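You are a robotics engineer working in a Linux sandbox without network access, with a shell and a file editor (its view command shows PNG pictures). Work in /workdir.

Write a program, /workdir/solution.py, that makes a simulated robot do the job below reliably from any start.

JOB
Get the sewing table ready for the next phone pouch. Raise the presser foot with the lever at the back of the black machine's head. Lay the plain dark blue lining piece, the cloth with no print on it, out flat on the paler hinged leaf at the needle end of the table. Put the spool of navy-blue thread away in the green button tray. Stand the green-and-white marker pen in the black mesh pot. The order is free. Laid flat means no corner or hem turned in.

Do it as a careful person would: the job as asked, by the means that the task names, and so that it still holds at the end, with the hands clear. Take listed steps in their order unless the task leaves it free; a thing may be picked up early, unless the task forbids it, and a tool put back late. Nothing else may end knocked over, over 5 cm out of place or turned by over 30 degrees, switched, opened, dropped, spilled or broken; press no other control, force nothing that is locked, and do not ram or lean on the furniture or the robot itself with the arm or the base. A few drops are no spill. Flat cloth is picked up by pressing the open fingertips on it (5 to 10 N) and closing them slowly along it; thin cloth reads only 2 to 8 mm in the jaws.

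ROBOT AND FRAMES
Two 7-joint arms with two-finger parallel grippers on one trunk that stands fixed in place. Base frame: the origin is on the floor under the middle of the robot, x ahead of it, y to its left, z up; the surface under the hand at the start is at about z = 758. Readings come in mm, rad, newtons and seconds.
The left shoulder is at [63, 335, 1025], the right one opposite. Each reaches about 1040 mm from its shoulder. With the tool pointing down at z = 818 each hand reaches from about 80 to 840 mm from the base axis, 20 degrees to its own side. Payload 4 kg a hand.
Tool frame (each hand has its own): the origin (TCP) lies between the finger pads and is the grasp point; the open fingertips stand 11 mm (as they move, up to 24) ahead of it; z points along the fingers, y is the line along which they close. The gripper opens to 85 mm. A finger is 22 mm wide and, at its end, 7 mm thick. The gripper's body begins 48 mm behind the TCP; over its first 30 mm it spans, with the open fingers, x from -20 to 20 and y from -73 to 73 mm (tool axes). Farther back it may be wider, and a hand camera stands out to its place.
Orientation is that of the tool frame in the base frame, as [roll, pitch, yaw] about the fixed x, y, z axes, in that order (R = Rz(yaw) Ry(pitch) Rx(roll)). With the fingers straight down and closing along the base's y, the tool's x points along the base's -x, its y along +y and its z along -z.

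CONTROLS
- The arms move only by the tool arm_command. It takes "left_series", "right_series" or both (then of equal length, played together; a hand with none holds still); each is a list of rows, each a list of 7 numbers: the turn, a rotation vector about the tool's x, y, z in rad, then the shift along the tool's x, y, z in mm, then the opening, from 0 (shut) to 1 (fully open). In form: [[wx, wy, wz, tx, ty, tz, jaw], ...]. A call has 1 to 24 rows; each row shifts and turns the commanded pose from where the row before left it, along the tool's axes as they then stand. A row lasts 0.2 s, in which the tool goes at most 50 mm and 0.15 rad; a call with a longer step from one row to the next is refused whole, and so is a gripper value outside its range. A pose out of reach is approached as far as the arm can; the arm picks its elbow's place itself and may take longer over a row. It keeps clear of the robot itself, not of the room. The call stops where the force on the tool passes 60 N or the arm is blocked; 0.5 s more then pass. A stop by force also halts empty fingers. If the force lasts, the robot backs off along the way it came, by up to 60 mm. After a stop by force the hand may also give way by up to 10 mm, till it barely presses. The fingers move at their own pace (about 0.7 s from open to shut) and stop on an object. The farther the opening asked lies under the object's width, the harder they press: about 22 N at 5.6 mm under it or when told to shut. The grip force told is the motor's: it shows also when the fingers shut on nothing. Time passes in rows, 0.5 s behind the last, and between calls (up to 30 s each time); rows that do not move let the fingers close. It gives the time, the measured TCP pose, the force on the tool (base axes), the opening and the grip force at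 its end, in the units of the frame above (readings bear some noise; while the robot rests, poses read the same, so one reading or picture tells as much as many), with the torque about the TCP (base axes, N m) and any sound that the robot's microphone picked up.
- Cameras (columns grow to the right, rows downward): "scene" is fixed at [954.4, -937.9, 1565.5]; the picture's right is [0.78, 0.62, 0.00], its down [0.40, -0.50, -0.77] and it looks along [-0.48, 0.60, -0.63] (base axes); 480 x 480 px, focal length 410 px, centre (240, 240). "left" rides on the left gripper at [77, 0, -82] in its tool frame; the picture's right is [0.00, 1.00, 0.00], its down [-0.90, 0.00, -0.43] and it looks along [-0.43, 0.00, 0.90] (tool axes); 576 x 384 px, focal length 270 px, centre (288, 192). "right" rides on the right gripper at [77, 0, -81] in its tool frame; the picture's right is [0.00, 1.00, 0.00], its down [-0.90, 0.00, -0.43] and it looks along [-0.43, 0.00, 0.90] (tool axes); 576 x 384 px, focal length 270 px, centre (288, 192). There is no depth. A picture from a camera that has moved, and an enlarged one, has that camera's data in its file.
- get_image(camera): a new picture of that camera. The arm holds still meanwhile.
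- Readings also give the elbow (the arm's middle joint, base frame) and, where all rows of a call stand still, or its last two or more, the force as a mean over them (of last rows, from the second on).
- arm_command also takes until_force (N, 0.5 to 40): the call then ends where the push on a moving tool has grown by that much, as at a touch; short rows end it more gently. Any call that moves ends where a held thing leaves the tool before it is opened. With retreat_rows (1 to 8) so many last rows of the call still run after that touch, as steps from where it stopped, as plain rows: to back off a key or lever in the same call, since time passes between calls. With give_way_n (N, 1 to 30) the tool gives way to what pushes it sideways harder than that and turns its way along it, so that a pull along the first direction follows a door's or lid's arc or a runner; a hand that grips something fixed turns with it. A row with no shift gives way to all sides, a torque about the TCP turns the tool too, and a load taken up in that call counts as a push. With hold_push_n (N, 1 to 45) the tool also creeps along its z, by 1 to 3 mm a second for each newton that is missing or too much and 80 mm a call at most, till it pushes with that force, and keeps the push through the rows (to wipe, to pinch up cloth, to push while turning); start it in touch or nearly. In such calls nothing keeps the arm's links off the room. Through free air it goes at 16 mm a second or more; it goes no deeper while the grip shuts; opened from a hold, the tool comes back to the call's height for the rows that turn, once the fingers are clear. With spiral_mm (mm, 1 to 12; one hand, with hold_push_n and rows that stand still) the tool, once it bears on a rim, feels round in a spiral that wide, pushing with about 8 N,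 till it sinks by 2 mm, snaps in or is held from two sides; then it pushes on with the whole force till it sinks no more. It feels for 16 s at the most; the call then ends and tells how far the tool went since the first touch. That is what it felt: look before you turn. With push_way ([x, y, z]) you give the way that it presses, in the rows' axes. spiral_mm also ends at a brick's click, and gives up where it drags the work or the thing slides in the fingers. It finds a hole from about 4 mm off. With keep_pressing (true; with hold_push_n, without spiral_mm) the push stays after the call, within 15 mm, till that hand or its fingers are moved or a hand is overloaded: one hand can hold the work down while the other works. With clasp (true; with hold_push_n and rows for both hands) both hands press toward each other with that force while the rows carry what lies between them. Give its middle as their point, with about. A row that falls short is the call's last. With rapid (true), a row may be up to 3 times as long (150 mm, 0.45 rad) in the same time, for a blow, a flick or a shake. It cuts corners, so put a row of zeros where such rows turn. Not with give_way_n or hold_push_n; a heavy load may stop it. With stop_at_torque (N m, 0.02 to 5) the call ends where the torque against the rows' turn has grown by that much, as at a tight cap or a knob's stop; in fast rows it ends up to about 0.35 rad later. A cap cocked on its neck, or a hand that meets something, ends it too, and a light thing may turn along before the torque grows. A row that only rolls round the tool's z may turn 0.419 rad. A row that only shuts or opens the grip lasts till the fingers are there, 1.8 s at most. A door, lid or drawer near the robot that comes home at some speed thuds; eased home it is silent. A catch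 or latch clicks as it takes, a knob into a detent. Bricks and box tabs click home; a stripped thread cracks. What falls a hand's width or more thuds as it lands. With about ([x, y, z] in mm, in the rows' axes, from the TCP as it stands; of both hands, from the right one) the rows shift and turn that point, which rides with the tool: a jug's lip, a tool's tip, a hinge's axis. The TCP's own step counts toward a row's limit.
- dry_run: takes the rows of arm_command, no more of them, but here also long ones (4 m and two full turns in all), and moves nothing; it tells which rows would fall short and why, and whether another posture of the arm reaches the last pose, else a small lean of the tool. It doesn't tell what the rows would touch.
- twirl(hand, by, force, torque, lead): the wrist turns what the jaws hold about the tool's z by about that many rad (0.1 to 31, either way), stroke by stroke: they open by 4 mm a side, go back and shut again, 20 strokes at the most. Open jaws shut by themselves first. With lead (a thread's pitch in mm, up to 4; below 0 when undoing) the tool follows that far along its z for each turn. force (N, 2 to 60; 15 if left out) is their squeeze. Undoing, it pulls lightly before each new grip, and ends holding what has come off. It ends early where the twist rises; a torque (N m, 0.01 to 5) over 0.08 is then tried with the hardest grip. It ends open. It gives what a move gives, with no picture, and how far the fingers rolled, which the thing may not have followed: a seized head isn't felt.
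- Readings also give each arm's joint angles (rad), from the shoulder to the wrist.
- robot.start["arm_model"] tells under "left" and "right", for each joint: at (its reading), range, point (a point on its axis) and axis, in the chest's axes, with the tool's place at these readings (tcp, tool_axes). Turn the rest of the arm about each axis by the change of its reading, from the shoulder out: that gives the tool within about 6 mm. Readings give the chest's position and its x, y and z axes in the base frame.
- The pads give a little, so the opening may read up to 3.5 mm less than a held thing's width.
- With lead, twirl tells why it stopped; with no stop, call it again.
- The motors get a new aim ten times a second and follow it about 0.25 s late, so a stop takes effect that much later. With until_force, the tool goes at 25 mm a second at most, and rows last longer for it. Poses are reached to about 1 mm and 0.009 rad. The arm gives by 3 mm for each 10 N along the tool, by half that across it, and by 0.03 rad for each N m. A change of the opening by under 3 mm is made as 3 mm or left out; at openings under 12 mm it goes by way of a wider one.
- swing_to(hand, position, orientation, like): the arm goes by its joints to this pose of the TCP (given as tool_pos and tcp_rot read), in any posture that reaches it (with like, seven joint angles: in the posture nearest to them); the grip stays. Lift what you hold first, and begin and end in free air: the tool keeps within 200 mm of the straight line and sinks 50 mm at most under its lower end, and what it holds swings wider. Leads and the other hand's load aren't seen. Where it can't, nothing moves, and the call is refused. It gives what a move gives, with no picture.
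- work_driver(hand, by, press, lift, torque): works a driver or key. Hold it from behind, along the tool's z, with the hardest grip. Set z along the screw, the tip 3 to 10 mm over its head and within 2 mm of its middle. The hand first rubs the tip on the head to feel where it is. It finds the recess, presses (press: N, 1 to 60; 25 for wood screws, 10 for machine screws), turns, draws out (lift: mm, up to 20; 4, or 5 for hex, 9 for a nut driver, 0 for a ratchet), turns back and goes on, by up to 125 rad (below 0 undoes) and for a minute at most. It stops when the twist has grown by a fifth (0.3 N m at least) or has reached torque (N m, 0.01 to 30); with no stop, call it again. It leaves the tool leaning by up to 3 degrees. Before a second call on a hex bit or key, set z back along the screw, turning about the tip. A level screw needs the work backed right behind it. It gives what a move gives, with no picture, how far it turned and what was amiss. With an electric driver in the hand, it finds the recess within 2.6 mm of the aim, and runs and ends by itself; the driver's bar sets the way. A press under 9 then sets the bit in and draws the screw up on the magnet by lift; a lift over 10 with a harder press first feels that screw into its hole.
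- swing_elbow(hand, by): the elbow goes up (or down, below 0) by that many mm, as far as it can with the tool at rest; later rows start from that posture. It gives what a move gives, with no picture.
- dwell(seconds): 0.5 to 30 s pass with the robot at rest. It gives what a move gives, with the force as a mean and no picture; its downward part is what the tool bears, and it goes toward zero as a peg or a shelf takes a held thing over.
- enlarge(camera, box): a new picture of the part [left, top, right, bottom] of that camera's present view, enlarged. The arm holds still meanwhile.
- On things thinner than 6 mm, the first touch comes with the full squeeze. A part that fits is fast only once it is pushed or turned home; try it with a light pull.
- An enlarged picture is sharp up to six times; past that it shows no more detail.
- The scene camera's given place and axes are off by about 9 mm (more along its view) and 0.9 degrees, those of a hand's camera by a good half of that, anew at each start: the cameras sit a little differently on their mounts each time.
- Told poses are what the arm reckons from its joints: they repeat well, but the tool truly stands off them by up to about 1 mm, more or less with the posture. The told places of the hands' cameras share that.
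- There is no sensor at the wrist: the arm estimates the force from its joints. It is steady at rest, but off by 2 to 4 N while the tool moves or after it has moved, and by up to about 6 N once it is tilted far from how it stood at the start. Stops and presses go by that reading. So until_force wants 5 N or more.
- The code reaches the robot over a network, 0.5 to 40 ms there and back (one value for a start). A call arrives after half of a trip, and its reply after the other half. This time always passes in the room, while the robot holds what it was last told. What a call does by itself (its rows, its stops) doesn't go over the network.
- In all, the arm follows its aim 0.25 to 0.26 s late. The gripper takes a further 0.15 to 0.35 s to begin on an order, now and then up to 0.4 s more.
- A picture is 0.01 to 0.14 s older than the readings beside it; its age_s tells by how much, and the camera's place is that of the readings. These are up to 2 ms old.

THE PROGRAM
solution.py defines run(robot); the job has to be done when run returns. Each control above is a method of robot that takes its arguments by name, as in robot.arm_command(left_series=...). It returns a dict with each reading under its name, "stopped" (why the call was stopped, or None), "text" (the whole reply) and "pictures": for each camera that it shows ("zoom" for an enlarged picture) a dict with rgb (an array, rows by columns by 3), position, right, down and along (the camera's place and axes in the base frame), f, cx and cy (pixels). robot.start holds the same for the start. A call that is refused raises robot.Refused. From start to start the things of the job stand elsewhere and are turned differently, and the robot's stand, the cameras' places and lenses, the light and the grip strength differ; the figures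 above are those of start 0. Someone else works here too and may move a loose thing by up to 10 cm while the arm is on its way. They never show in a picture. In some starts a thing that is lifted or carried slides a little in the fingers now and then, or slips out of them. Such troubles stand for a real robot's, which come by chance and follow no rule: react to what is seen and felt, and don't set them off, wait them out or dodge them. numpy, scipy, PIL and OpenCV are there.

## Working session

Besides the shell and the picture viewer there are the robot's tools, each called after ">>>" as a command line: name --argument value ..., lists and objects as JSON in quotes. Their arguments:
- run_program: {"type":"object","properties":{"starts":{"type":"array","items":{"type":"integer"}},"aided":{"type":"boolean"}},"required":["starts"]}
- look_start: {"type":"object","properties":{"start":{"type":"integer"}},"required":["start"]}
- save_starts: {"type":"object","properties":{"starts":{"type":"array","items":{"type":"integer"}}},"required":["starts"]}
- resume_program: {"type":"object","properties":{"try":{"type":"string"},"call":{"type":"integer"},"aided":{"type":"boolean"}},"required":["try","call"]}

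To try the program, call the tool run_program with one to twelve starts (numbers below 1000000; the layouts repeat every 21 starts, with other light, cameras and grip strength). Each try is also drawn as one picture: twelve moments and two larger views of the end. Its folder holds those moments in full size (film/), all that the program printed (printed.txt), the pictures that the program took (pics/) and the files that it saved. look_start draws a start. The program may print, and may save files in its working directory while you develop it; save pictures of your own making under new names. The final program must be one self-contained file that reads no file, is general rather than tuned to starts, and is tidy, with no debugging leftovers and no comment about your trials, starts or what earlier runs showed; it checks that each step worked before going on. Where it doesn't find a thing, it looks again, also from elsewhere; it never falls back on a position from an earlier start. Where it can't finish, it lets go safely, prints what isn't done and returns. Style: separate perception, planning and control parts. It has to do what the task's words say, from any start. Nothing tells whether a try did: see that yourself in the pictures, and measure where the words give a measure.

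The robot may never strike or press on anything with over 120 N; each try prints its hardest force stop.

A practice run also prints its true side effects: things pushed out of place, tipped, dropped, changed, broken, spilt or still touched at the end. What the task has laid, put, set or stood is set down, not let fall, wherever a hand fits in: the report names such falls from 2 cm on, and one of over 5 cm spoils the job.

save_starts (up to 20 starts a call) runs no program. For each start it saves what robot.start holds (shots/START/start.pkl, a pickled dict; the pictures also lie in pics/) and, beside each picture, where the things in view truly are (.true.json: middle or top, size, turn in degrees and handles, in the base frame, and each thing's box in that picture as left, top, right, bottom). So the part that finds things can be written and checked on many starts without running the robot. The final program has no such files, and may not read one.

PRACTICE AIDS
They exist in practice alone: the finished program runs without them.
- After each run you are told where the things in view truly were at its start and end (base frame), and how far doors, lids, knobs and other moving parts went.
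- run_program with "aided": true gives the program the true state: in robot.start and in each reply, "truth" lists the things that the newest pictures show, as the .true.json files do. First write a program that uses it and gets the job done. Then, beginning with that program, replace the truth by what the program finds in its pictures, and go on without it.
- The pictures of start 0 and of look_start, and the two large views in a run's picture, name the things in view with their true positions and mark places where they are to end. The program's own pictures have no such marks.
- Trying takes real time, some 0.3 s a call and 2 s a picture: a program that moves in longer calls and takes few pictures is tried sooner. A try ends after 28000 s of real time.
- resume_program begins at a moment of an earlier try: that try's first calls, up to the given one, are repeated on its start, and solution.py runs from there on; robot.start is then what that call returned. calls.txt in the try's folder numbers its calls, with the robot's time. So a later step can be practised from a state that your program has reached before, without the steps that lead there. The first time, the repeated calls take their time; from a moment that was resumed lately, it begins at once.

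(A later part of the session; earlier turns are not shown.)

>>> run_program --starts '[0,3,4,6,11,14]' --aided true

```text
start 0: the program crashed; ended at 78 s after 31 calls; force stops 0; side effects: none; picture: runs/008_start0/film.png
truly, at the start (base frame, mm): presser foot lever middle [399.0, -147.0, 839.0], turned to -0.0 degrees (shut 0.0, open 80.0); quilted lining piece middle [788.0, -528.0, 759.0], its own corners [[884.0, -609.0, 758.0], [892.0, -461.0, 758.0], [694.0, -450.0, 759.0], [687.0, -598.0, 759.0]], 100% lying open; table leaf top top [480.0, -550.0, 758.0], turned 90.0 degrees; navy thread spool middle [450.0, 68.0, 968.0], turned 90.0 degrees; button tray middle [689.0, 69.0, 771.0], turned 161.0 degrees; marker pen middle [430.0, -320.0, 767.0], turned 90.0 degrees; pen pot middle [755.0, -168.0, 807.0], turned -149.0 degrees; winder spindle middle [462.0, 108.0, 950.0], turned to 0.0 degrees (shut 0.0, open 360.0); bobbin winder lever middle [419.0, 112.0, 954.0], turned to 0.0 degrees (shut 0.0, open 50.0); foot pressure screw middle [433.0, -146.0, 956.0], turned to 0.0 degrees (shut -180.0, open 180.0); hand wheel middle [450.0, 169.0, 903.0], turned to -0.0 degrees (shut 0.0, open 360.0); hand crank middle [450.0, 248.0, 956.0], turned to -0.0 degrees (shut 0.0, open 360.0); thread take-up lever middle [450.0, -163.0, 920.0], slid to -0.0 (shut -35.0, open 12.0); needle bar middle [446.0, -149.0, 865.0], slid to 7.7 (shut -3.0, open 29.0); thread tension dial middle [431.0, -172.0, 861.0], turned to 0.0 degrees (shut -120.0, open 120.0); presser foot middle [434.0, -150.0, 816.0], slid to -0.0 (shut 0.0, open 10.0)
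truly, at the end (base frame, mm): presser foot lever middle [399.0, -147.0, 839.0], turned to -0.0 degrees (shut 0.0, open 80.0); quilted lining piece middle [788.0, -528.0, 759.0], its own corners [[884.0, -609.0, 758.0], [892.0, -461.0, 758.0], [694.0, -450.0, 759.0], [687.0, -598.0, 759.0]], 100% lying open; table leaf top top [480.0, -550.0, 758.0], turned 90.0 degrees; navy thread spool middle [450.0, 68.0, 968.0], turned 90.0 degrees; button tray middle [689.0, 69.0, 771.0], turned 161.0 degrees; marker pen middle [430.0, -320.0, 767.0], turned 90.0 degrees; pen pot middle [755.0, -168.0, 807.0], turned -149.0 degrees; thread take-up lever middle [450.0, -163.0, 920.0], slid to -0.0 (shut -35.0, open 12.0); foot pressure screw middle [433.0, -146.0, 956.0], turned to 0.0 degrees (shut -180.0, open 180.0); thread tension dial middle [431.0, -172.0, 861.0], turned to 0.0 degrees (shut -120.0, open 120.0); needle bar middle [446.0, -149.0, 865.0], slid to 7.7 (shut -3.0, open 29.0); hand crank middle [450.0, 248.0, 956.0], turned to -0.0 degrees (shut 0.0, open 360.0); presser foot middle [434.0, -150.0, 816.0], slid to -0.0 (shut 0.0, open 10.0); slide plate middle [450.0, -194.0, 759.0], slid to 0.0 (shut 0.0, open 52.0); table leaf middle [479.0, -501.0, 749.0], turned to -0.0 degrees (shut 0.0, open 119.0); hand wheel middle [450.0, 169.0, 903.0], turned to -0.0 degrees (shut 0.0, open 360.0)
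truly, parts that move: presser foot lever turns from 0 (shut) to 80 (open) degrees: -0 at the start, -0 to -0 on the way, -0 at the end; winder spindle turns from 0 (shut) to 360 (open) degrees: 0 at the start, 0 to 0 on the way, 0 at the end; bobbin winder lever turns from 0 (shut) to 50 (open) degrees: 0 at the start, 0 to 0 on the way, 0 at the end; foot pressure screw turns from -180 (shut) to 180 (open) degrees: 0 at the start, 0 to 0 on the way, 0 at the end; hand wheel turns from 0 (shut) to 360 (open) degrees: -0 at the start, -0 to -0 on the way, -0 at the end; hand crank turns from 0 (shut) to 360 (open) degrees: -0 at the start, -0 to -0 on the way, -0 at the end; thread take-up lever slides from -35 (shut) to 12 (open) mm: -0 at the start, -0 to -0 on the way, -0 at the end; needle bar slides from -3 (shut) to 29 (open) mm: 7.7 at the start, 7.7 to 7.7 on the way, 7.7 at the end
re': [433.0, -146.0, 956.0], 'handles': [[433.0, -146.0, 959.0]], 'moves': 'turns', 'axis': [0.0, 0.0, -1.0], 'pivot': [433.0, -146.0, 950.0], 'now': 0.0, 'shut_open': [-180.0, 180.0]}, {'name': 'hand wheel', 'centre': [450.0, 169.0, 903.0], 'handles': [[450.0, 176.0, 963.0]], 'moves': 'turns', 'axis': [0.0, 1.0, 0.0], 'pivot': [450.0, 157.0, 903.0], 'now': -0.0, 'shut_open': [0.0, 360.0]}, {'name': 'white thread spool', 'centre': [372.0, 544.0, 779.0], 'size': [28.0, 28.0, 43.0], 'yaw': 90.0, 'tilt': 0, 'foot_top_z': [758.0, 801.0]}, {'name': 'black thread spool', 'centre': [329.0, 574.0, 779.0], 'size': [28.0, 28.0, 43.0], 'yaw': 90.0, 'tilt': 0, 'foot_top_z': [758.0, 801.0]}, {'name': 'thread tension dial', 'centre': [431.0, -172.0, 861.0], 'handles': [[431.0, -181.0, 861.0]], 'moves': 'turns', 'axis': [0.0, 1.0, 0.0], 'pivot': [431.0, -170.0, 861.0], 'now': 0.0, 'shut_open': [-120.0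, 120.0]}, {'name': 'needle bar', 'centre': [446.0, -149.0, 865.0], 'moves': 'slides', 'axis': [0.0, 0.0, -1.0], 'now': 7.7, 'shut_open': [-3.0, 29.0]}, {'name': 'pencil', 'centre': [495.0, 550.0, 762.0], 'size': [172.0, 8.0, 8.0], 'yaw': 93.0, 'tilt': 0, 'foot_top_z': [758.0, 766.0]}, {'name': 'yellow thread spool', 'centre': [356.0, 642.0, 779.0], 'size': [28.0, 28.0, 43.0], 'yaw': 90.0, 'tilt': 0, 'foot_top_z': [758.0, 801.0]}], 'pictures': {}}
 right t 78.5 p [ 499.8 -349.8 1050.4] z [ 0.001  0.002 -1.   ] F [ 1.8  0.1 -0.4] w 85.2 g 0.1 q [-0.068  0.319 -0.028  1.457  0.007  1.361  0.037] stop None
Traceback (most recent call last):
  File "solution.py", line 88, in run
    O=ori(-90,115,180);L.swing(look([500,-350,1150],O,400,170),O);L.show();L.pic()
                       ~~~~~~~^^^^^^^^^^^^^^^^^^^^^^^^^^^^^^^^^^^
  File "solution.py", line 50, in swing
    s.last=s.r.swing_to(hand=s.h,position=[float(x) for x in P],orientation=[float(x) for x in Rot.from_matrix(Q).as_euler('xyz')],**k)
           ~~~~~~~~~~~~^^^^^^^^^^^^^^^^^^^^^^^^^^^^^^^^^^^^^^^^^^^^^^^^^^^^^^^^^^^^^^^^^^^^^^^^^^^^^^^^^^^^^^^^^^^^^^^^^^^^^^^^^^^^^^^^
Refused: it found no way there; nothing moved

start 3: the program ran to its end; ended at 71 s after 25 calls; force stops 0; side effects: none; picture: runs/008_start3/film.png
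truly, at the start (base frame, mm): presser foot lever middle [449.0, -197.0, 839.0], turned to -0.0 degrees (shut 0.0, open 80.0); quilted lining piece middle [838.0, -578.0, 759.0], its own corners [[934.0, -659.0, 758.0], [942.0, -511.0, 758.0], [744.0, -500.0, 759.0], [737.0, -648.0, 759.0]], 100% lying open; table leaf top top [530.0, -600.0, 758.0], turned 90.0 degrees; navy thread spool middle [500.0, 18.0, 968.0], turned 90.0 degrees; button tray middle [826.0, 82.0, 771.0], turned 163.0 degrees; marker pen middle [480.0, -370.0, 767.0], turned 90.0 degrees; pen pot middle [880.0, -411.0, 807.0], turned -90.0 degrees; bobbin winder lever middle [469.0, 62.0, 954.0], turned to 0.0 degrees (shut 0.0, open 50.0); winder spindle middle [512.0, 58.0, 950.0], turned to 0.0 degrees (shut 0.0, open 360.0); foot pressure screw middle [483.0, -196.0, 956.0], turned to 0.0 degrees (shut -180.0, open 180.0); thread take-up lever middle [500.0, -213.0, 920.0], slid to -0.0 (shut -35.0, open 12.0); hand wheel middle [500.0, 119.0, 903.0], turned to -0.0 degrees (shut 0.0, open 360.0); hand crank middle [500.0, 198.0, 956.0], turned to -0.0 degrees (shut 0.0, open 360.0); needle bar middle [496.0, -199.0, 865.0], slid to 7.7 (shut -3.0, open 29.0); thread tension dial middle [481.0, -222.0, 861.0], turned to 0.0 degrees (shut -120.0, open 120.0); presser foot middle [484.0, -200.0, 816.0], slid to -0.0 (shut 0.0, open 10.0)
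truly, at the end (base frame, mm): quilted lining piece middle [838.0, -578.0, 759.0], its own corners [[934.0, -659.0, 758.0], [942.0, -511.0, 758.0], [744.0, -500.0, 759.0], [737.0, -648.0, 759.0]], 100% lying open; table leaf top top [530.0, -600.0, 758.0], turned 90.0 degrees; navy thread spool middle [500.0, 18.0, 968.0], turned 90.0 degrees; button tray middle [826.0, 82.0, 771.0], turned 163.0 degrees; marker pen middle [480.0, -370.0, 767.0], turned 90.0 degrees; pen pot middle [880.0, -411.0, 807.0], turned -90.0 degrees; hand crank middle [500.0, 198.0, 956.0], turned to -0.0 degrees (shut 0.0, open 360.0); table leaf middle [529.0, -551.0, 749.0], turned to -0.0 degrees (shut 0.0, open 119.0); pink thread spool middle [395.0, 430.0, 779.0], turned 90.0 degrees; white thread spool middle [422.0, 494.0, 779.0], turned 90.0 degrees; foot pressure screw middle [483.0, -196.0, 956.0], turned to 0.0 degrees (shut -180.0, open 180.0); black thread spool middle [379.0, 524.0, 779.0], turned 90.0 degrees; yellow thread spool middle [406.0, 592.0, 779.0], turned 90.0 degrees; thread tension dial middle [481.0, -222.0, 861.0], turned to 0.0 degrees (shut -120.0, open 120.0); needle bar middle [496.0, -199.0, 865.0], slid to 7.7 (shut -3.0, open 29.0); pencil middle [545.0, 500.0, 762.0], turned 93.0 degrees
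truly, parts that move: presser foot lever turns from 0 (shut) to 80 (open) degrees: -0 at the start, -0 to -0 on the way, -0 at the end; bobbin winder lever turns from 0 (shut) to 50 (open) degrees: 0 at the start, 0 to 0 on the way, 0 at the end; winder spindle turns from 0 (shut) to 360 (open) degrees: 0 at the start, 0 to 0 on the way, 0 at the end; foot pressure screw turns from -180 (shut) to 180 (open) degrees: 0 at the start, 0 to 0 on the way, 0 at the end; thread take-up lever slides from -35 (shut) to 12 (open) mm: -0 at the start, -0 to -0 on the way, -0 at the end; hand wheel turns from 0 (shut) to 360 (open) degrees: -0 at the start, -0 to -0 on the way, -0 at the end; hand crank turns from 0 (shut) to 360 (open) degrees: -0 at the start, -0 to -0 on the way, -0 at the end; needle bar slides from -3 (shut) to 29 (open) mm: 7.7 at the start, 7.7 to 7.7 on the way, 7.7 at the end
 right t 11.3 p [ 379.6 -600.1 1150.3] z [ 0.147 -0.085 -0.985] F [-0.6  0.   1.1] w 85.1 g 0.0 q [ 1.37  -0.539  1.41   1.431  0.607  1.613  1.192] stop None
 left t 12.7 p [ 402.4  -69.5 1127.1] z [ 0.004  0.006 -1.   ] F [0.3 1.1 0.3] w 85.1 g 0.0 q [ 0.902  0.538  0.087  0.873 -0.04   1.735  2.311] stop None
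 left t 26.1 p [ 500.2    8.4 1126.9] z [-0.001 -0.002 -1.   ] F [0.9 1.8 1. ] w 85.1 g 0.0 q [ 0.717  0.599  0.222  0.773 -0.127  1.778 -2.126] stop None
refused it found no way there; nothing moved
 left t 32.6 p [ 561.1  -61.6 1129.9] z [ 0.08  -0.048 -0.996] F [ 0.5 -0.2 -0.8] w 85.1 g 0.1 q [ 0.665  0.953 -0.096  0.051  0.106  2.046 -0.141] stop None
 left t 38.5 p [ 342.9   51.9 1105.5] z [ 0.493 -0.412 -0.766] F [-1.4 -0.1 -0.4] w 85.1 g 0.1 q [ 0.531 -0.248 -0.234  2.101 -0.007  0.585 -0.077] stop None
 left t 41.1 p [ 651.4   53.9 1074.6] z [ 0.54  -0.199 -0.818] F [-1.7  0.  -1.3] w 85.1 g 0.0 q [ 0.508  0.419  0.066  1.412  0.051  0.7   -0.138] stop None
 left t 44.0 p [ 379.5  450.  1150.2] z [ 0.164  0.058 -0.985] F [1.2 0.7 0.2] w 85.1 g 0.0 q [-0.222 -0.068  0.134  1.606  0.005  1.429  0.005] stop None
 right t 52.6 p [ 499.9 -332.3 1107.6] z [-0.    -0.003 -1.   ] F [-1.3 -0.6  0.9] w 85.1 g 0.0 q [ 0.042  0.302  0.07   1.299 -0.017  1.541 -1.541] stop None
 right t 57.5 p [ 561.8 -279.7 1111.4] z [ 0.091  0.    -0.996] F [-2.1 -2.1 -0.1] w 85.1 g 0.1 q [ 0.093  0.396 -0.016  1.155  0.016  1.501 -0.108] stop None
 right t 62.2 p [ 500.2 -227.7 1107.7] z [ 0.004 -0.002 -1.   ] F [ 0.4 -0.1  1.2] w 85.1 g 0.0 q [ 0.161  0.335 -0.101  1.255  0.037  1.55   1.312] stop None
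 right t 65.4 p [ 349.5 -348.  1087.1] z [ 0.558  0.322 -0.765] F [ 0.5 -0.5  1.5] w 85.1 g 0.1 q [ 0.613 -0.62   0.71   2.234 -0.009  0.81   0.648] stop None
 right t 68.7 p [ 644.4 -327.2 1074.2] z [ 0.565  0.1   -0.819] F [-1.   0.6  1.6] w 85.1 g 0.0 q [-0.302  0.291 -0.304  1.621 -0.059  0.644  0.244] stop None
 right t 70.8 p [ 574.4 -536.7 1087.5] z [ 0.487 -0.125 -0.864] F [-0.9 -0.4  2.5] w 85.1 g 0.0 q [-0.262  0.23   0.22   1.6   -0.215  0.81   0.314] stop None

start 4: the program ran to its end; ended at 70 s after 26 calls; force stops 0; side effects: none; picture: runs/008_start4/film.png
truly, at the start (base frame, mm): presser foot lever middle [449.0, -97.0, 839.0], turned to -0.0 degrees (shut 0.0, open 80.0); quilted lining piece middle [838.0, -478.0, 759.0], its own corners [[934.0, -559.0, 758.0], [942.0, -411.0, 758.0], [744.0, -400.0, 759.0], [737.0, -548.0, 759.0]], 100% lying open; table leaf top top [530.0, -500.0, 758.0], turned 90.0 degrees; navy thread spool middle [500.0, 118.0, 968.0], turned 90.0 degrees; button tray middle [927.0, 64.0, 771.0], turned -27.0 degrees; marker pen middle [480.0, -270.0, 767.0], turned 90.0 degrees; pen pot middle [821.0, -130.0, 807.0], turned 70.0 degrees; foot pressure screw middle [483.0, -96.0, 956.0], turned to 0.0 degrees (shut -180.0, open 180.0); bobbin winder lever middle [468.0, 162.0, 954.0], turned to 0.0 degrees (shut 0.0, open 50.0); winder spindle middle [512.0, 158.0, 950.0], turned to 0.0 degrees (shut 0.0, open 360.0); thread take-up lever middle [500.0, -113.0, 920.0], slid to -0.0 (shut -35.0, open 12.0); needle bar middle [496.0, -99.0, 865.0], slid to 7.7 (shut -3.0, open 29.0); hand wheel middle [500.0, 219.0, 903.0], turned to -0.0 degrees (shut 0.0, open 360.0); thread tension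 dial middle [481.0, -122.0, 861.0], turned to 0.0 degrees (shut -120.0, open 120.0); hand crank middle [500.0, 298.0, 956.0], turned to -0.0 degrees (shut 0.0, open 360.0); presser foot middle [484.0, -100.0, 816.0], slid to -0.0 (shut 0.0, open 10.0)
truly, at the end (base frame, mm): presser foot lever middle [449.0, -97.0, 839.0], turned to -0.0 degrees (shut 0.0, open 80.0); quilted lining piece middle [838.0, -478.0, 759.0], its own corners [[934.0, -559.0, 758.0], [942.0, -411.0, 758.0], [744.0, -400.0, 759.0], [737.0, -548.0, 759.0]], 100% lying open; table leaf top top [530.0, -500.0, 758.0], turned 90.0 degrees; navy thread spool middle [500.0, 118.0, 968.0], turned 90.0 degrees; button tray middle [927.0, 64.0, 771.0], turned -27.0 degrees; marker pen middle [480.0, -270.0, 767.0], turned 90.0 degrees; pen pot middle [821.0, -130.0, 807.0], turned 70.0 degrees; hand crank middle [500.0, 298.0, 956.0], turned to -0.0 degrees (shut 0.0, open 360.0); table leaf middle [529.0, -451.0, 749.0], turned to -0.0 degrees (shut 0.0, open 119.0); hand wheel middle [500.0, 219.0, 903.0], turned to -0.0 degrees (shut 0.0, open 360.0); bobbin winder lever middle [468.0, 162.0, 954.0], turned to 0.0 degrees (shut 0.0, open 50.0); foot pressure screw middle [483.0, -96.0, 956.0], turned to 0.0 degrees (shut -180.0, open 180.0); winder spindle middle [512.0, 158.0, 950.0], turned to 0.0 degrees (shut 0.0, open 360.0); needle bar middle [496.0, -99.0, 865.0], slid to 7.7 (shut -3.0, open 29.0); presser foot middle [484.0, -100.0, 816.0], slid to -0.0 (shut 0.0, open 10.0); slide plate middle [500.0, -144.0, 759.0], slid to 0.0 (shut 0.0, open 52.0)
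truly, parts that move: presser foot lever turns from 0 (shut) to 80 (open) degrees: -0 at the start, -0 to -0 on the way, -0 at the end; foot pressure screw turns from -180 (shut) to 180 (open) degrees: 0 at the start, 0 to 0 on the way, 0 at the end; bobbin winder lever turns from 0 (shut) to 50 (open) degrees: 0 at the start, 0 to 0 on the way, 0 at the end; winder spindle turns from 0 (shut) to 360 (open) degrees: 0 at the start, 0 to 0 on the way, 0 at the end; thread take-up lever slides from -35 (shut) to 12 (open) mm: -0 at the start, -0 to -0 on the way, -0 at the end; needle bar slides from -3 (shut) to 29 (open) mm: 7.7 at the start, 7.7 to 7.7 on the way, 7.7 at the end; hand wheel turns from 0 (shut) to 360 (open) degrees: -0 at the start, -0 to -0 on the way, -0 at the end; thread tension dial turns from -120 (shut) to 120 (open) degrees: 0 at the start, 0 to 0 on the way, 0 at the end
 right t 4.6 p [ 379.8 -599.9 1150. ] z [ 0.149 -0.089 -0.985] F [ 2.   0.5 -0.5] w 85.2 g 0.1 q [ 1.361 -0.525  1.421  1.436  0.595  1.599  1.201] stop None
 left t 6.0 p [ 401.8   30.  1127.2] z [-0.     0.001 -1.   ] F [ 1.  -1.  -0.8] w 85.2 g 0.0 q [ 0.675  0.344 -0.066  1.178  0.023  1.621  2.403] stop None
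 left t 19.3 p [ 499.5  108.3 1126.8] z [ 0.002 -0.002 -1.   ] F [ 0.7 -1.8 -0.3] w 85.2 g 0.3 q [ 0.583  0.438  0.215  1.04  -0.093  1.67  -1.963] stop None
 left t 28.5 p [ 499.5   -8.3 1127.3] z [ 0.003  0.004 -1.   ] F [ 0.6  0.  -0.2] w 85.2 g 0.1 q [ 0.693  0.632  0.101  0.709 -0.058  1.805  0.944] stop None
 left t 31.7 p [ 562.7   38.1 1130.9] z [ 0.075 -0.044 -0.996] F [-0.3  0.   0.9] w 85.2 g 0.0 q [ 0.625  0.635  0.278  0.7   -0.176  1.735  0.084] stop None
 left t 36.2 p [ 342.3  151.4 1105.9] z [ 0.496 -0.409 -0.766] F [-0.1  0.   0.9] w 85.2 g 0.1 q [ 0.583 -0.417  0.113  2.201 -0.161  0.679  0.323] stop None
 left t 39.0 p [ 651.7  154.1 1075. ] z [ 0.538 -0.203 -0.818] F [-0.7  0.2 -1.2] w 85.2 g 0.0 q [ 0.37   0.337  0.157  1.538 -0.195  0.668  0.23 ] stop None
 left t 42.0 p [ 379.4  450.  1149.8] z [ 0.165  0.064 -0.984] F [-0.3 -1.9 -0.7] w 85.2 g 0.1 q [-0.326 -0.066  0.033  1.606  0.003  1.424  0.012] stop None
 right t 51.2 p [ 499.6 -232.5 1107.4] z [ 0.002  0.002 -1.   ] F [ 0.9 -0.4 -0.2] w 85.2 g 0.0 q [ 0.246  0.326  0.047  1.265 -0.017  1.548 -1.768] stop None
 right t 56.2 p [ 561.8 -180.5 1111.2] z [ 0.086  0.003 -0.996] F [-0.3 -0.2 -0.6] w 85.2 g 0.0 q [ 0.255  0.456 -0.082  1.065  0.061  1.541 -0.332] stop None
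 right t 61.0 p [ 499.5 -127.8 1108.5] z [ 0.004  0.001 -1.   ] F [ 0.5  0.2 -0.6] w 85.2 g 0.1 q [ 0.337  0.419 -0.155  1.133  0.063  1.592  1.094] stop None
 right t 64.7 p [ 349.5 -248.2 1087.6] z [ 0.558  0.319 -0.766] F [ 0.6 -0.5 -1.3] w 85.2 g 0.0 q [ 0.461 -0.51   0.29   2.286 -0.14   0.691  0.443] stop None
 right t 67.5 p [ 645.1 -227.3 1074.4] z [ 0.564  0.096 -0.82 ] F [-0.5  0.  -0.7] w 85.2 g 0.0 q [-0.028  0.302 -0.269  1.602  0.166  0.644 -0.133] stop None
 right t 69.8 p [ 574.7 -436.7 1087.5] z [ 0.485 -0.128 -0.865] F [ 1.8  0.7 -1.3] w 85.2 g 0.1 q [-0.361  0.171 -0.211  1.676  0.119  0.777 -0.164] stop None

start 6: the program ran to its end; ended at 71 s after 25 calls; force stops 0; side effects: none; picture: runs/008_start6/film.png
truly, at the start (base frame, mm): presser foot lever middle [449.0, -197.0, 839.0], turned to -0.0 degrees (shut 0.0, open 80.0); quilted lining piece middle [838.0, -579.0, 759.0], its own corners [[934.0, -659.0, 758.0], [942.0, -511.0, 758.0], [744.0, -500.0, 759.0], [737.0, -649.0, 759.0]], 100% lying open; table leaf top top [530.0, -600.0, 758.0], turned 90.0 degrees; navy thread spool middle [500.0, 18.0, 968.0], turned 90.0 degrees; button tray middle [803.0, -131.0, 771.0], turned -178.0 degrees; marker pen middle [480.0, -370.0, 767.0], turned 90.0 degrees; pen pot middle [924.0, -193.0, 807.0], turned -133.0 degrees; bobbin winder lever middle [469.0, 62.0, 954.0], turned to 0.0 degrees (shut 0.0, open 50.0); foot pressure screw middle [482.0, -196.0, 956.0], turned to 0.0 degrees (shut -180.0, open 180.0); winder spindle middle [512.0, 58.0, 950.0], turned to 0.0 degrees (shut 0.0, open 360.0); hand wheel middle [500.0, 119.0, 903.0], turned to -0.0 degrees (shut 0.0, open 360.0); hand crank middle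 [500.0, 198.0, 956.0], turned to -0.0 degrees (shut 0.0, open 360.0); thread tension dial middle [481.0, -222.0, 861.0], turned to 0.0 degrees (shut -120.0, open 120.0); presser foot middle [484.0, -200.0, 816.0], slid to -0.0 (shut 0.0, open 10.0); stitch length lever middle [552.0, 56.0, 829.0], turned to 22.0 degrees (shut 30.0, open -28.0); slide plate middle [500.0, -244.0, 759.0], slid to 0.0 (shut 0.0, open 52.0)
truly, at the end (base frame, mm): presser foot lever middle [449.0, -197.0, 839.0], turned to -0.0 degrees (shut 0.0, open 80.0); quilted lining piece middle [838.0, -579.0, 759.0], its own corners [[934.0, -659.0, 758.0], [942.0, -511.0, 758.0], [744.0, -500.0, 759.0], [737.0, -649.0, 759.0]], 100% lying open; table leaf top top [530.0, -600.0, 758.0], turned 90.0 degrees; navy thread spool middle [500.0, 18.0, 968.0], turned 90.0 degrees; button tray middle [803.0, -131.0, 771.0], turned -178.0 degrees; marker pen middle [480.0, -370.0, 767.0], turned 90.0 degrees; pen pot middle [924.0, -193.0, 807.0], turned -133.0 degrees; table leaf middle [529.0, -551.0, 749.0], turned to -0.0 degrees (shut 0.0, open 119.0); hand crank middle [500.0, 198.0, 956.0], turned to -0.0 degrees (shut 0.0, open 360.0); foot pressure screw middle [482.0, -196.0, 956.0], turned to 0.0 degrees (shut -180.0, open 180.0); needle bar middle [496.0, -199.0, 865.0], slid to 7.7 (shut -3.0, open 29.0); hand wheel middle [500.0, 119.0, 903.0], turned to -0.0 degrees (shut 0.0, open 360.0); presser foot middle [484.0, -200.0, 816.0], slid to -0.0 (shut 0.0, open 10.0); bobbin winder lever middle [469.0, 62.0, 954.0], turned to 0.0 degrees (shut 0.0, open 50.0); slide plate middle [500.0, -244.0, 759.0], slid to 0.0 (shut 0.0, open 52.0)
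truly, parts that move: presser foot lever turns from 0 (shut) to 80 (open) degrees: -0 at the start, -0 to -0 on the way, -0 at the end; bobbin winder lever turns from 0 (shut) to 50 (open) degrees: 0 at the start, 0 to 0 on the way, 0 at the end; foot pressure screw turns from -180 (shut) to 180 (open) degrees: 0 at the start, 0 to 0 on the way, 0 at the end; winder spindle turns from 0 (shut) to 360 (open) degrees: 0 at the start, 0 to 0 on the way, 0 at the end; hand wheel turns from 0 (shut) to 360 (open) degrees: -0 at the start, -0 to -0 on the way, -0 at the end; hand crank turns from 0 (shut) to 360 (open) degrees: -0 at the start, -0 to -0 on the way, -0 at the end; thread tension dial turns from -120 (shut) to 120 (open) degrees: 0 at the start, 0 to 0 on the way, 0 at the end; presser foot slides from 0 (shut) to 10 (open) mm: -0 at the start, -0 to -0 on the way, -0 at the end
 right t 11.3 p [ 380.  -599.7 1150.5] z [ 0.149 -0.09  -0.985] F [-2.1  2.5 -1.6] w 85.2 g 0.0 q [ 1.365 -0.529  1.415  1.436  0.602  1.604  1.192] stop None
 left t 12.2 p [ 402.   -69.9 1127.2] z [-0.002 -0.    -1.   ] F [-0.4  1.7  0.3] w 85.2 g 0.1 q [ 0.904  0.538  0.094  0.871 -0.051  1.735  2.311] stop None
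 left t 25.7 p [ 499.9    8.2 1127.3] z [-0.    -0.002 -1.   ] F [-0.4 -0.7 -0.1] w 85.2 g 0.0 q [ 0.726  0.597  0.243  0.775 -0.141  1.778 -2.122] stop None
refused it found no way there; nothing moved
 left t 32.2 p [ 561.   -61.9 1129.6] z [ 0.077 -0.048 -0.996] F [ 0.5  1.4 -0.1] w 85.2 g 0.0 q [ 0.667  0.965 -0.047  0.021  0.058  2.065 -0.14 ] stop None
 left t 38.2 p [ 343.1   51.3 1106. ] z [ 0.49  -0.412 -0.768] F [-0.7  2.5 -0.1] w 85.2 g 0.1 q [ 0.648 -0.243 -0.148  2.098  0.056  0.592 -0.14 ] stop None
 left t 40.6 p [ 651.7   54.6 1074.6] z [ 0.539 -0.195 -0.819] F [-0.7  2.  -1.5] w 85.2 g 0.1 q [ 0.513  0.421  0.073  1.41   0.047  0.703 -0.129] stop None
 left t 43.7 p [ 379.6  450.4 1150.7] z [ 0.165  0.06  -0.985] F [-0.8  2.3 -0.6] w 85.2 g 0.1 q [-0.199 -0.068  0.154  1.606  0.009  1.428  0.002] stop None
 right t 52.3 p [ 499.7 -332.1 1108.4] z [ 0.002 -0.002 -1.   ] F [-1.4  0.3 -0.7] w 85.2 g 0.0 q [ 0.024  0.3    0.045  1.299 -0.012  1.541 -1.553] stop None
 right t 57.2 p [ 561.3 -279.6 1111.2] z [ 0.087 -0.004 -0.996] F [-2.2  1.7 -1.2] w 85.2 g 0.1 q [ 0.12   0.396  0.024  1.152  0.002  1.506 -0.101] stop None
 right t 62.0 p [ 500.  -228.1 1108.3] z [ 0.004 -0.    -1.   ] F [-1.6  1.5 -0.8] w 85.2 g 0.0 q [ 0.154  0.335 -0.11   1.253  0.037  1.552  1.311] stop None
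 right t 65.2 p [ 349.3 -347.8 1087.5] z [ 0.555  0.32  -0.767] F [0.1 0.6 0.2] w 85.2 g 0.0 q [ 0.607 -0.616  0.705  2.232 -0.012  0.815  0.644] stop None
 right t 68.5 p [ 644.4 -327.  1074.5] z [ 0.565  0.098 -0.819] F [-0.4  0.5 -1.7] w 85.2 g 0.0 q [-0.302  0.291 -0.305  1.621 -0.051  0.644  0.243] stop None
 right t 70.6 p [ 574.2 -537.4 1087.5] z [ 0.483 -0.125 -0.866] F [ 0.   2.2 -1.4] w 85.2 g 0.0 q [-0.267  0.23   0.215  1.597 -0.209  0.813  0.307] stop None

start 11: the program ran to its end; ended at 71 s after 26 calls; force stops 0; side effects: none; picture: runs/008_start11/film.png
truly, at the start (base frame, mm): presser foot lever middle [399.0, -97.0, 839.0], turned to -0.0 degrees (shut 0.0, open 80.0); quilted lining piece middle [788.0, -478.0, 759.0], its own corners [[884.0, -559.0, 758.0], [892.0, -411.0, 758.0], [694.0, -400.0, 759.0], [687.0, -548.0, 759.0]], 100% lying open; table leaf top top [480.0, -500.0, 758.0], turned 90.0 degrees; navy thread spool middle [450.0, 118.0, 968.0], turned 90.0 degrees; button tray middle [857.0, 17.0, 771.0], turned -49.0 degrees; marker pen middle [430.0, -270.0, 767.0], turned 90.0 degrees; pen pot middle [795.0, -157.0, 807.0], turned -77.0 degrees; foot pressure screw middle [433.0, -96.0, 956.0], turned to 0.0 degrees (shut -180.0, open 180.0); winder spindle middle [462.0, 158.0, 950.0], turned to 0.0 degrees (shut 0.0, open 360.0); bobbin winder lever middle [418.0, 162.0, 954.0], turned to 0.0 degrees (shut 0.0, open 50.0); needle bar middle [446.0, -99.0, 865.0], slid to 7.7 (shut -3.0, open 29.0); thread tension dial middle [431.0, -122.0, 861.0], turned to 0.0 degrees (shut -120.0, open 120.0); hand wheel middle [450.0, 219.0, 903.0], turned to -0.0 degrees (shut 0.0, open 360.0); presser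 foot middle [434.0, -100.0, 816.0], slid to -0.0 (shut 0.0, open 10.0); hand crank middle [450.0, 298.0, 956.0], turned to -0.0 degrees (shut 0.0, open 360.0); slide plate middle [450.0, -144.0, 759.0], slid to 0.0 (shut 0.0, open 52.0)
truly, at the end (base frame, mm): presser foot lever middle [399.0, -97.0, 839.0], turned to -0.0 degrees (shut 0.0, open 80.0); quilted lining piece middle [788.0, -478.0, 759.0], its own corners [[884.0, -559.0, 758.0], [892.0, -411.0, 758.0], [694.0, -400.0, 759.0], [687.0, -548.0, 759.0]], 100% lying open; table leaf top top [480.0, -500.0, 758.0], turned 90.0 degrees; navy thread spool middle [450.0, 118.0, 968.0], turned 90.0 degrees; button tray middle [857.0, 17.0, 771.0], turned -49.0 degrees; marker pen middle [430.0, -270.0, 767.0], turned 90.0 degrees; pen pot middle [795.0, -157.0, 807.0], turned -77.0 degrees; hand crank middle [450.0, 298.0, 956.0], turned to -0.0 degrees (shut 0.0, open 360.0); table leaf middle [479.0, -451.0, 749.0], turned to -0.0 degrees (shut 0.0, open 119.0); hand wheel middle [450.0, 219.0, 903.0], turned to -0.0 degrees (shut 0.0, open 360.0); bobbin winder lever middle [418.0, 162.0, 954.0], turned to 0.0 degrees (shut 0.0, open 50.0); winder spindle middle [462.0, 158.0, 950.0], turned to 0.0 degrees (shut 0.0, open 360.0); foot pressure screw middle [433.0, -96.0, 956.0], turned to 0.0 degrees (shut -180.0, open 180.0); needle bar middle [446.0, -99.0, 865.0], slid to 7.7 (shut -3.0, open 29.0); presser foot middle [434.0, -100.0, 816.0], slid to -0.0 (shut 0.0, open 10.0); slide plate middle [450.0, -144.0, 759.0], slid to 0.0 (shut 0.0, open 52.0)
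truly, parts that move: presser foot lever turns from 0 (shut) to 80 (open) degrees: -0 at the start, -0 to -0 on the way, -0 at the end; foot pressure screw turns from -180 (shut) to 180 (open) degrees: 0 at the start, 0 to 0 on the way, 0 at the end; winder spindle turns from 0 (shut) to 360 (open) degrees: 0 at the start, 0 to 0 on the way, 0 at the end; bobbin winder lever turns from 0 (shut) to 50 (open) degrees: 0 at the start, 0 to 0 on the way, 0 at the end; needle bar slides from -3 (shut) to 29 (open) mm: 7.7 at the start, 7.7 to 7.7 on the way, 7.7 at the end; thread tension dial turns from -120 (shut) to 120 (open) degrees: 0 at the start, 0 to 0 on the way, 0 at the end; hand wheel turns from 0 (shut) to 360 (open) degrees: -0 at the start, -0 to -0 on the way, -0 at the end; presser foot slides from 0 (shut) to 10 (open) mm: -0 at the start, -0 to -0 on the way, -0 at the end
 right t 4.6 p [ 380.2 -600.3 1150.1] z [ 0.152 -0.085 -0.985] F [-2.2  0.4  0.2] w 85.2 g 0.0 q [ 1.363 -0.527  1.422  1.435  0.595  1.6    1.204] stop None
 left t 6.6 p [ 351.8   30.4 1127.5] z [ 0.002  0.004 -1.   ] F [ 1.  -1.2  0.3] w 85.2 g 0.0 q [ 0.717  0.255 -0.113  1.302  0.033  1.588  2.314] stop None
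 left t 20.0 p [ 449.6  107.8 1127.4] z [ 0.001 -0.    -1.   ] F [ 0.2  0.2 -0.2] w 85.2 g 0.1 q [ 0.499  0.326 -0.024  1.203  0.009  1.614 -2.091] stop None
 left t 29.5 p [ 450.    -8.2 1127. ] z [-0.002  0.002 -1.   ] F [-0.1 -0.2  0.7] w 85.2 g 0.0 q [ 0.808  0.51   0.201  0.923 -0.098  1.719  0.92 ] stop None
 left t 32.8 p [ 512.4   37.3 1131. ] z [ 0.076 -0.042 -0.996] F [-0.2  0.7  0.8] w 85.2 g 0.0 q [ 0.716  0.499  0.286  0.937 -0.14   1.634  0.04 ] stop None
 left t 36.9 p [ 293.   152.  1105.9] z [ 0.49  -0.413 -0.768] F [0.9 1.2 0.7] w 85.2 g 0.1 q [ 0.609 -0.538  0.026  2.244 -0.093  0.747  0.162] stop None
 left t 39.8 p [ 601.7  154.2 1074.5] z [ 0.539 -0.2   -0.818] F [0.6 1.1 1.3] w 85.2 g 0.1 q [ 0.349  0.229  0.073  1.689 -0.099  0.614  0.133] stop None
 left t 42.8 p [ 379.5  449.8 1150.5] z [ 0.166  0.062 -0.984] F [0.8 0.5 0.3] w 85.2 g 0.1 q [-0.297 -0.068  0.061  1.604  0.003  1.426  0.009] stop None
 right t 52.2 p [ 450.4 -232.1 1108.2] z [-0.004 -0.003 -1.   ] F [-0.2 -0.9 -0.4] w 85.2 g 0.1 q [ 0.304  0.215  0.077  1.415 -0.014  1.518 -1.794] stop None
 right t 57.2 p [ 512.  -180.  1111.5] z [ 0.091  0.001 -0.996] F [-1.6 -1.  -0.5] w 85.2 g 0.0 q [ 0.323  0.328 -0.021  1.255  0.037  1.473 -0.346] stop None
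 right t 62.0 p [ 450.1 -127.3 1108.2] z [-0.003 -0.002 -1.   ] F [-0.2 -1.8  0.8] w 85.2 g 0.0 q [ 0.401  0.309 -0.108  1.29   0.033  1.548  1.063] stop None
 right t 65.4 p [ 299.4 -248.8 1087.3] z [ 0.555  0.324 -0.766] F [-3.1 -0.7  0.8] w 85.2 g 0.1 q [ 0.267 -0.641  0.164  2.33  -0.237  0.812  0.525] stop None
 right t 68.3 p [ 594.6 -227.3 1073.9] z [ 0.561  0.096 -0.823] F [-4.7 -2.4  0. ] w 85.2 g 0.1 q [-0.093  0.195 -0.346  1.744  0.173  0.613 -0.166] stop None
 right t 70.8 p [ 525.5 -435.8 1087.4] z [ 0.486 -0.128 -0.865] F [-3.9 -2.4 -0.5] w 85.2 g 0.0 q [-0.356  0.054 -0.152  1.806  0.049  0.756 -0.08 ] stop None

start 14: the program ran to its end; ended at 76 s after 26 calls; force stops 0; side effects: none; picture: runs/008_start14/film.png
truly, at the start (base frame, mm): presser foot lever middle [349.0, -147.0, 839.0], turned to -0.0 degrees (shut 0.0, open 80.0); quilted lining piece middle [738.0, -529.0, 759.0], its own corners [[834.0, -609.0, 758.0], [842.0, -461.0, 758.0], [644.0, -450.0, 759.0], [637.0, -599.0, 759.0]], 100% lying open; table leaf top top [430.0, -550.0, 758.0], turned 90.0 degrees; navy thread spool middle [400.0, 68.0, 968.0], turned 90.0 degrees; button tray middle [766.0, -135.0, 771.0], turned 88.0 degrees; marker pen middle [380.0, -320.0, 767.0], turned 90.0 degrees; pen pot middle [550.0, -34.0, 807.0], turned -63.0 degrees; foot pressure screw middle [382.0, -146.0, 956.0], turned to 0.0 degrees (shut -180.0, open 180.0); thread take-up lever middle [400.0, -163.0, 920.0], slid to -0.0 (shut -35.0, open 12.0); bobbin winder lever middle [369.0, 112.0, 954.0], turned to 0.0 degrees (shut 0.0, open 50.0); winder spindle middle [412.0, 108.0, 950.0], turned to 0.0 degrees (shut 0.0, open 360.0); needle bar middle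 [396.0, -149.0, 865.0], slid to 7.7 (shut -3.0, open 29.0); thread tension dial middle [381.0, -172.0, 861.0], turned to 0.0 degrees (shut -120.0, open 120.0); hand wheel middle [400.0, 169.0, 903.0], turned to -0.0 degrees (shut 0.0, open 360.0); presser foot middle [384.0, -150.0, 816.0], slid to -0.0 (shut 0.0, open 10.0); hand crank middle [400.0, 248.0, 956.0], turned to -0.0 degrees (shut 0.0, open 360.0)
truly, at the end (base frame, mm): quilted lining piece middle [738.0, -529.0, 759.0], its own corners [[834.0, -609.0, 758.0], [842.0, -461.0, 758.0], [644.0, -450.0, 759.0], [637.0, -599.0, 759.0]], 100% lying open; table leaf top top [430.0, -550.0, 758.0], turned 90.0 degrees; navy thread spool middle [400.0, 68.0, 968.0], turned 90.0 degrees; button tray middle [766.0, -135.0, 771.0], turned 88.0 degrees; marker pen middle [380.0, -320.0, 767.0], turned 90.0 degrees; pen pot middle [550.0, -34.0, 807.0], turned -63.0 degrees; hand crank middle [400.0, 248.0, 956.0], turned to -0.0 degrees (shut 0.0, open 360.0); table leaf middle [429.0, -501.0, 749.0], turned to -0.0 degrees (shut 0.0, open 119.0); hand wheel middle [400.0, 169.0, 903.0], turned to -0.0 degrees (shut 0.0, open 360.0); foot pressure screw middle [382.0, -146.0, 956.0], turned to 0.0 degrees (shut -180.0, open 180.0); pink thread spool middle [295.0, 480.0, 779.0], turned 90.0 degrees; white thread spool middle [322.0, 544.0, 779.0], turned 90.0 degrees; thread tension dial middle [381.0, -172.0, 861.0], turned to 0.0 degrees (shut -120.0, open 120.0); black thread spool middle [279.0, 574.0, 779.0], turned 90.0 degrees; pencil middle [445.0, 550.0, 762.0], turned 93.0 degrees; needle bar middle [396.0, -149.0, 865.0], slid to 7.7 (shut -3.0, open 29.0)
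truly, parts that move: presser foot lever turns from 0 (shut) to 80 (open) degrees: -0 at the start, -0 to -0 on the way, -0 at the end; foot pressure screw turns from -180 (shut) to 180 (open) degrees: 0 at the start, 0 to 0 on the way, 0 at the end; thread take-up lever slides from -35 (shut) to 12 (open) mm: -0 at the start, -0 to -0 on the way, -0 at the end; bobbin winder lever turns from 0 (shut) to 50 (open) degrees: 0 at the start, 0 to 0 on the way, 0 at the end; winder spindle turns from 0 (shut) to 360 (open) degrees: 0 at the start, 0 to 0 on the way, 0 at the end; needle bar slides from -3 (shut) to 29 (open) mm: 7.7 at the start, 7.7 to 7.7 on the way, 7.7 at the end; thread tension dial turns from -120 (shut) to 120 (open) degrees: 0 at the start, 0 to 0 on the way, 0 at the end; hand wheel turns from 0 (shut) to 360 (open) degrees: -0 at the start, -0 to -0 on the way, -0 at the end
 right t 11.5 p [ 379.7 -600.2 1150.6] z [ 0.152 -0.084 -0.985] F [ 0.3  0.3 -0.2] w 85.3 g 0.0 q [ 1.365 -0.539  1.407  1.433  0.606  1.611  1.187] stop None
 left t 13.2 p [ 301.7  -19.8 1126.9] z [ 0.004  0.001 -1.   ] F [ 2.5 -2.1  0.6] w 85.3 g 0.1 q [ 0.86   0.272 -0.147  1.283  0.042  1.588  2.14 ] stop None
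 left t 26.5 p [ 399.8   57.7 1127.1] z [ 0.004 -0.002 -1.   ] F [0.1 0.2 0.7] w 85.3 g 0.1 q [ 0.7    0.29   0.04   1.255 -0.01   1.595 -2.232] stop None
 left t 35.7 p [ 400.1  -57.9 1127.5] z [-0.002 -0.    -1.   ] F [1.  0.6 0.7] w 85.3 g 0.0 q [ 0.799  0.513 -0.101  0.916  0.049  1.716  0.688] stop None
 left t 38.8 p [ 462.6  -13.1 1130.8] z [ 0.078 -0.043 -0.996] F [ 0.2 -0.6  1.5] w 85.3 g 0.1 q [ 0.84   0.468  0.241  0.986 -0.098  1.611 -0.112] stop None
 left t 42.7 p [ 243.4  102.  1105.4] z [ 0.493 -0.415 -0.765] F [2.5 0.8 2.8] w 85.3 g 0.1 q [ 0.843 -0.525 -0.169  2.236  0.171  0.763 -0.405] stop None
 left t 45.3 p [ 552.   103.7 1074.5] z [ 0.536 -0.195 -0.821] F [1.6 0.7 2.7] w 85.3 g 0.0 q [ 0.185  0.188 -0.337  1.752  0.253  0.621 -0.311] stop None
 left t 48.4 p [ 379.7  450.2 1150.6] z [ 0.162  0.06  -0.985] F [ 2.9 -1.   0.9] w 85.3 g 0.0 q [-0.29  -0.065  0.068  1.6    0.003  1.431  0.012] stop None
 right t 57.5 p [ 399.7 -282.2 1107.6] z [ 0.  0. -1.] F [ 0.1  2.4 -1.2] w 85.3 g 0.0 q [-0.002  0.077 -0.152  1.581  0.012  1.484 -1.717] stop None
 right t 62.5 p [ 461.5 -230.  1110.9] z [ 0.087 -0.005 -0.996] F [ 1.4  0.  -2. ] w 85.3 g 0.2 q [ 0.195  0.18  -0.082  1.454  0.044  1.426 -0.278] stop None
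 right t 67.3 p [ 399.9 -178.2 1108. ] z [ 0.002 -0.003 -1.   ] F [-0.4  0.2 -0.2] w 85.3 g 0.0 q [ 0.279  0.147 -0.168  1.501  0.028  1.496  1.119] stop None
 right t 70.4 p [ 249.6 -298.3 1087.2] z [ 0.555  0.323 -0.767] F [ 2.5 -0.6 -1.1] w 85.3 g 0.1 q [ 0.138 -0.796  0.318  2.334 -0.225  1.026  0.74 ] stop None
 right t 73.4 p [ 545.  -277.5 1074.2] z [ 0.565  0.097 -0.819] F [ 1.7 -0.6 -1.9] w 85.3 g 0.1 q [-0.339  0.061 -0.429  1.897 -0.047  0.579  0.124] stop None
 right t 75.5 p [ 474.6 -486.5 1087.3] z [ 0.482 -0.128 -0.867] F [ 1.2 -1.1 -2.8] w 85.3 g 0.1 q [-0.583 -0.023 -0.159  1.883 -0.122  0.768  0.223] stop None
```

```bash
cd /workdir/dev; cat ../runs/008_start0/printed.txt | cut -c1-900; ls ../runs/008_start0
```

```text
 right t 11.6 p [ 379.5 -600.2 1149.8] z [ 0.147 -0.085 -0.985] F [1.3 0.1 0.6] w 85.2 g 0.0 q [ 1.368 -0.532  1.419  1.433  0.6    1.607  1.192] stop None
 left t 12.9 p [ 351.4  -19.8 1127.1] z [ 0.002 -0.    -1.   ] F [0.7 0.7 1.8] w 85.2 g 0.1 q [ 0.792  0.347 -0.129  1.176  0.045  1.62   2.229] stop None
 left t 26.1 p [ 449.9   57.7 1127.4] z [ 0.004 -0.002 -1.   ] F [-1.3  0.3  0.1] w 85.2 g 0.1 q [ 0.723  0.391  0.194  1.108 -0.073  1.644 -2.115] stop None
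 left t 35.3 p [ 450.4  -57.8 1126.7] z [ 0.002  0.002 -1.   ] F [0.6 1.2 1.6] w 85.2 g 0.1 q [ 0.822  0.616  0.108  0.737 -0.061  1.792  0.822] stop None
 left t 38.6 p [ 512.7  -13.2 1131.1] z [ 0.074 -0.045 -0.996] F [-0.1  0.3  0.9] w 85.2 g 0.1 q [ 0.773  0.59   0.298  0.785 -0.166  1.698 -0.037] stop None
 left t 42.9 p [ 293.   102.3 1105.8] z [ 0.491 -0.415 -0.766] F [-0.1 -0.3  1.5] w 85.2 g 0.0 q [ 0.822 -0.442 -0.028  2.211  0.136  0.684 -0.234] stop None
 left t 45.4 p [ 601.9  103.6 1074.4] z [ 0.539 -0.199 -0.818] F [-0.2  0.6  0.5] w 85.2 g 0.2 q [ 0.344  0.274 -0.087  1.63   0.108  0.628 -0.141] stop None
 left t 48.4 p [ 379.6  450.3 1149.6] z [ 0.164  0.058 -0.985] F [0.8 0.5 0. ] w 85.2 g 0.0 q [-0.349 -0.063  0.017  1.602 -0.003  1.428  0.017] stop None
 right t 57.4 p [ 449.8 -282.1 1107.8] z [ 0.002 -0.005 -1.   ] F [ 0.2 -0.6  1. ] w 85.2 g 0.0 q [ 0.15   0.188  0.035  1.449 -0.002  1.504 -1.682] stop None
 right t 62.3 p [ 511.8 -230.4 1111. ] z [ 0.086 -0.001 -0.996] F [ 0.8 -0.2  2. ] w 85.2 g 0.0 q [ 0.206  0.297 -0.03   1.299  0.03   1.464 -0.237] stop None
 right t 67.0 p [ 449.5 -177.9 1107.7] z [ 0.006 -0.    -1.   ] F [2.4 0.5 1.7] w 85.2 g 0.0 q [ 0.291  0.251 -0.108  1.37   0.03   1.517  1.171] stop None
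 right t 70.2 p [ 299.2 -298.6 1086.8] z [ 0.558  0.321 -0.765] F [ 0.5 -0.4  0.6] w 85.2 g 0.0 q [ 0.466 -0.714  0.405  2.318 -0.037  0.852  0.471] stop None
 right t 73.1 p [ 594.6 -277.6 1074.4] z [ 0.566  0.095 -0.819] F [ 0.1 -0.9  1.7] w 85.2 g 0.1 q [-0.239  0.178 -0.354  1.768  0.033  0.597  0.063] stop None
 right t 75.2 p [ 525.4 -485.1 1087.1] z [ 0.483 -0.129 -0.866] F [ 0.4 -1.7 -0.2] w 85.2 g 0.1 q [-0.49   0.087 -0.148  1.772 -0.045  0.763  0.11 ] stop None
{'stopped': None, 'text': 'right hand would fall short: row 2 (row 2: joint 4 at its end (1 is at the shoulder); short by 154.0 mm and 0.0 rad; no clear posture reaches the last pose from here)', 'right hand would fall short': 'row 2 (row 2: joint 4 at its end (1 is at the shoulder); short by 154.0 mm and 0.0 rad; no clear posture reaches the last pose from here)', 'truth': [{'name': 'quilted lining piece', 'centre': [788.0, -528.0, 759.0], 'corners': [[687.0, -598.0, 759.0], [884.0, -609.0, 758.0], [892.0, -461.0, 758.0], [694.0, -450.0, 759.0]], 'top_z': 760.0, 'own_corners': [[884.0, -609.0, 758.0], [892.0, -461.0, 758.0], [694.0, -450.0, 759.0], [687.0, -598.0, 759.0]], 'lies_open': 1.0}, {'name': 'table leaf top', 'top': [480.0, -550.0, 758.0], 'size': [300.0, 320.0], 'yaw': 90.0}, {'name': 'navy thread spool', 'centre': [450.0, 68.0, 968.0], 'size': [28.0, 28.0, 43.0], 'yaw': 90.0,
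{'stopped': None, 'text': 'right hand would fall short: row 3 (row 3: joint 6, 7 at its end (1 is at the shoulder); short by 1.0 mm and 1.745 rad; another posture of the arm reaches the last pose)', 'right hand would fall short': 'row 3 (row 3: joint 6, 7 at its end (1 is at the shoulder); short by 1.0 mm and 1.745 rad; another posture of the arm reaches the last pose)', 'truth': [{'name': 'quilted lining piece', 'centre': [788.0, -528.0, 759.0], 'corners': [[687.0, -598.0, 759.0], [884.0, -609.0, 758.0], [892.0, -461.0, 758.0], [694.0, -450.0, 759.0]], 'top_z': 760.0, 'own_corners': [[884.0, -609.0, 758.0], [892.0, -461.0, 758.0], [694.0, -450.0, 759.0], [687.0, -598.0, 759.0]], 'lies_open': 1.0}, {'name': 'table leaf top', 'top': [480.0, -550.0, 758.0], 'size': [300.0, 320.0], 'yaw': 90.0}, {'name': 'navy thread spool', 'centre': [450.0, 68.0, 968.0], 'size': [28.0, 28.0, 43.0], 'yaw':
{'stopped': None, 'text': 'every row is in reach', 'every row is in reach': '', 'truth': [{'name': 'quilted lining piece', 'centre': [788.0, -528.0, 759.0], 'corners': [[687.0, -598.0, 759.0], [884.0, -609.0, 758.0], [892.0, -461.0, 758.0], [694.0, -450.0, 759.0]], 'top_z': 760.0, 'own_corners': [[884.0, -609.0, 758.0], [892.0, -461.0, 758.0], [694.0, -450.0, 759.0], [687.0, -598.0, 759.0]], 'lies_open': 1.0}, {'name': 'table leaf top', 'top': [480.0, -550.0, 758.0], 'size': [300.0, 320.0], 'yaw': 90.0}, {'name': 'navy thread spool', 'centre': [450.0, 68.0, 968.0], 'size': [28.0, 28.0, 43.0], 'yaw': 90.0, 'tilt': 0, 'foot_top_z': [947.0, 990.0]}, {'name': 'button tray', 'centre': [689.0, 69.0, 771.0], 'size': [100.0, 100.0, 26.0], 'yaw': 161.0, 'tilt': 0, 'foot_top_z': [758.0, 784.0]}, {'name': 'marker pen', 'centre': [430.0, -320.0, 767.0], 'size': [135.0, 20.0, 18.0], 'yaw': 90.0, 'til
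 right t 78.5 p [ 499.8 -349.8 1050.4] z [ 0.001  0.002 -1.   ] F [ 1.8  0.1 -0.4] w 85.2 g 0.1 q [-0.068  0.319 -0.028  1.457  0.007  1.361  0.037] stop None
Traceback (most recent call last):
  File "solution.py", line 88, in run
    O=ori(-90,115,180);L.swing(look([500,-350,1150],O,400,170),O);L.show();L.pic()
                       ~~~~~~~^^^^^^^^^^^^^^^^^^^^^^^^^^^^^^^^^^^
  File "solution.py", line 50, in swing
    s.last=s.r.swing_to(hand=s.h,position=[float(x) for x in P],orientation=[float(x) for x in Rot.from_matrix(Q).as_euler('xyz')],**k)
           ~~~~~~~~~~~~^^^^^^^^^^^^^^^^^^^^^^^^^^^^^^^^^^^^^^^^^^^^^^^^^^^^^^^^^^^^^^^^^^^^^^^^^^^^^^^^^^^^^^^^^^^^^^^^^^^^^^^^^^^^^^^^
Refused: it found no way there; nothing moved
calls.txt
film
film.png
pics
printed.txt
solution.py
views.pkl
```

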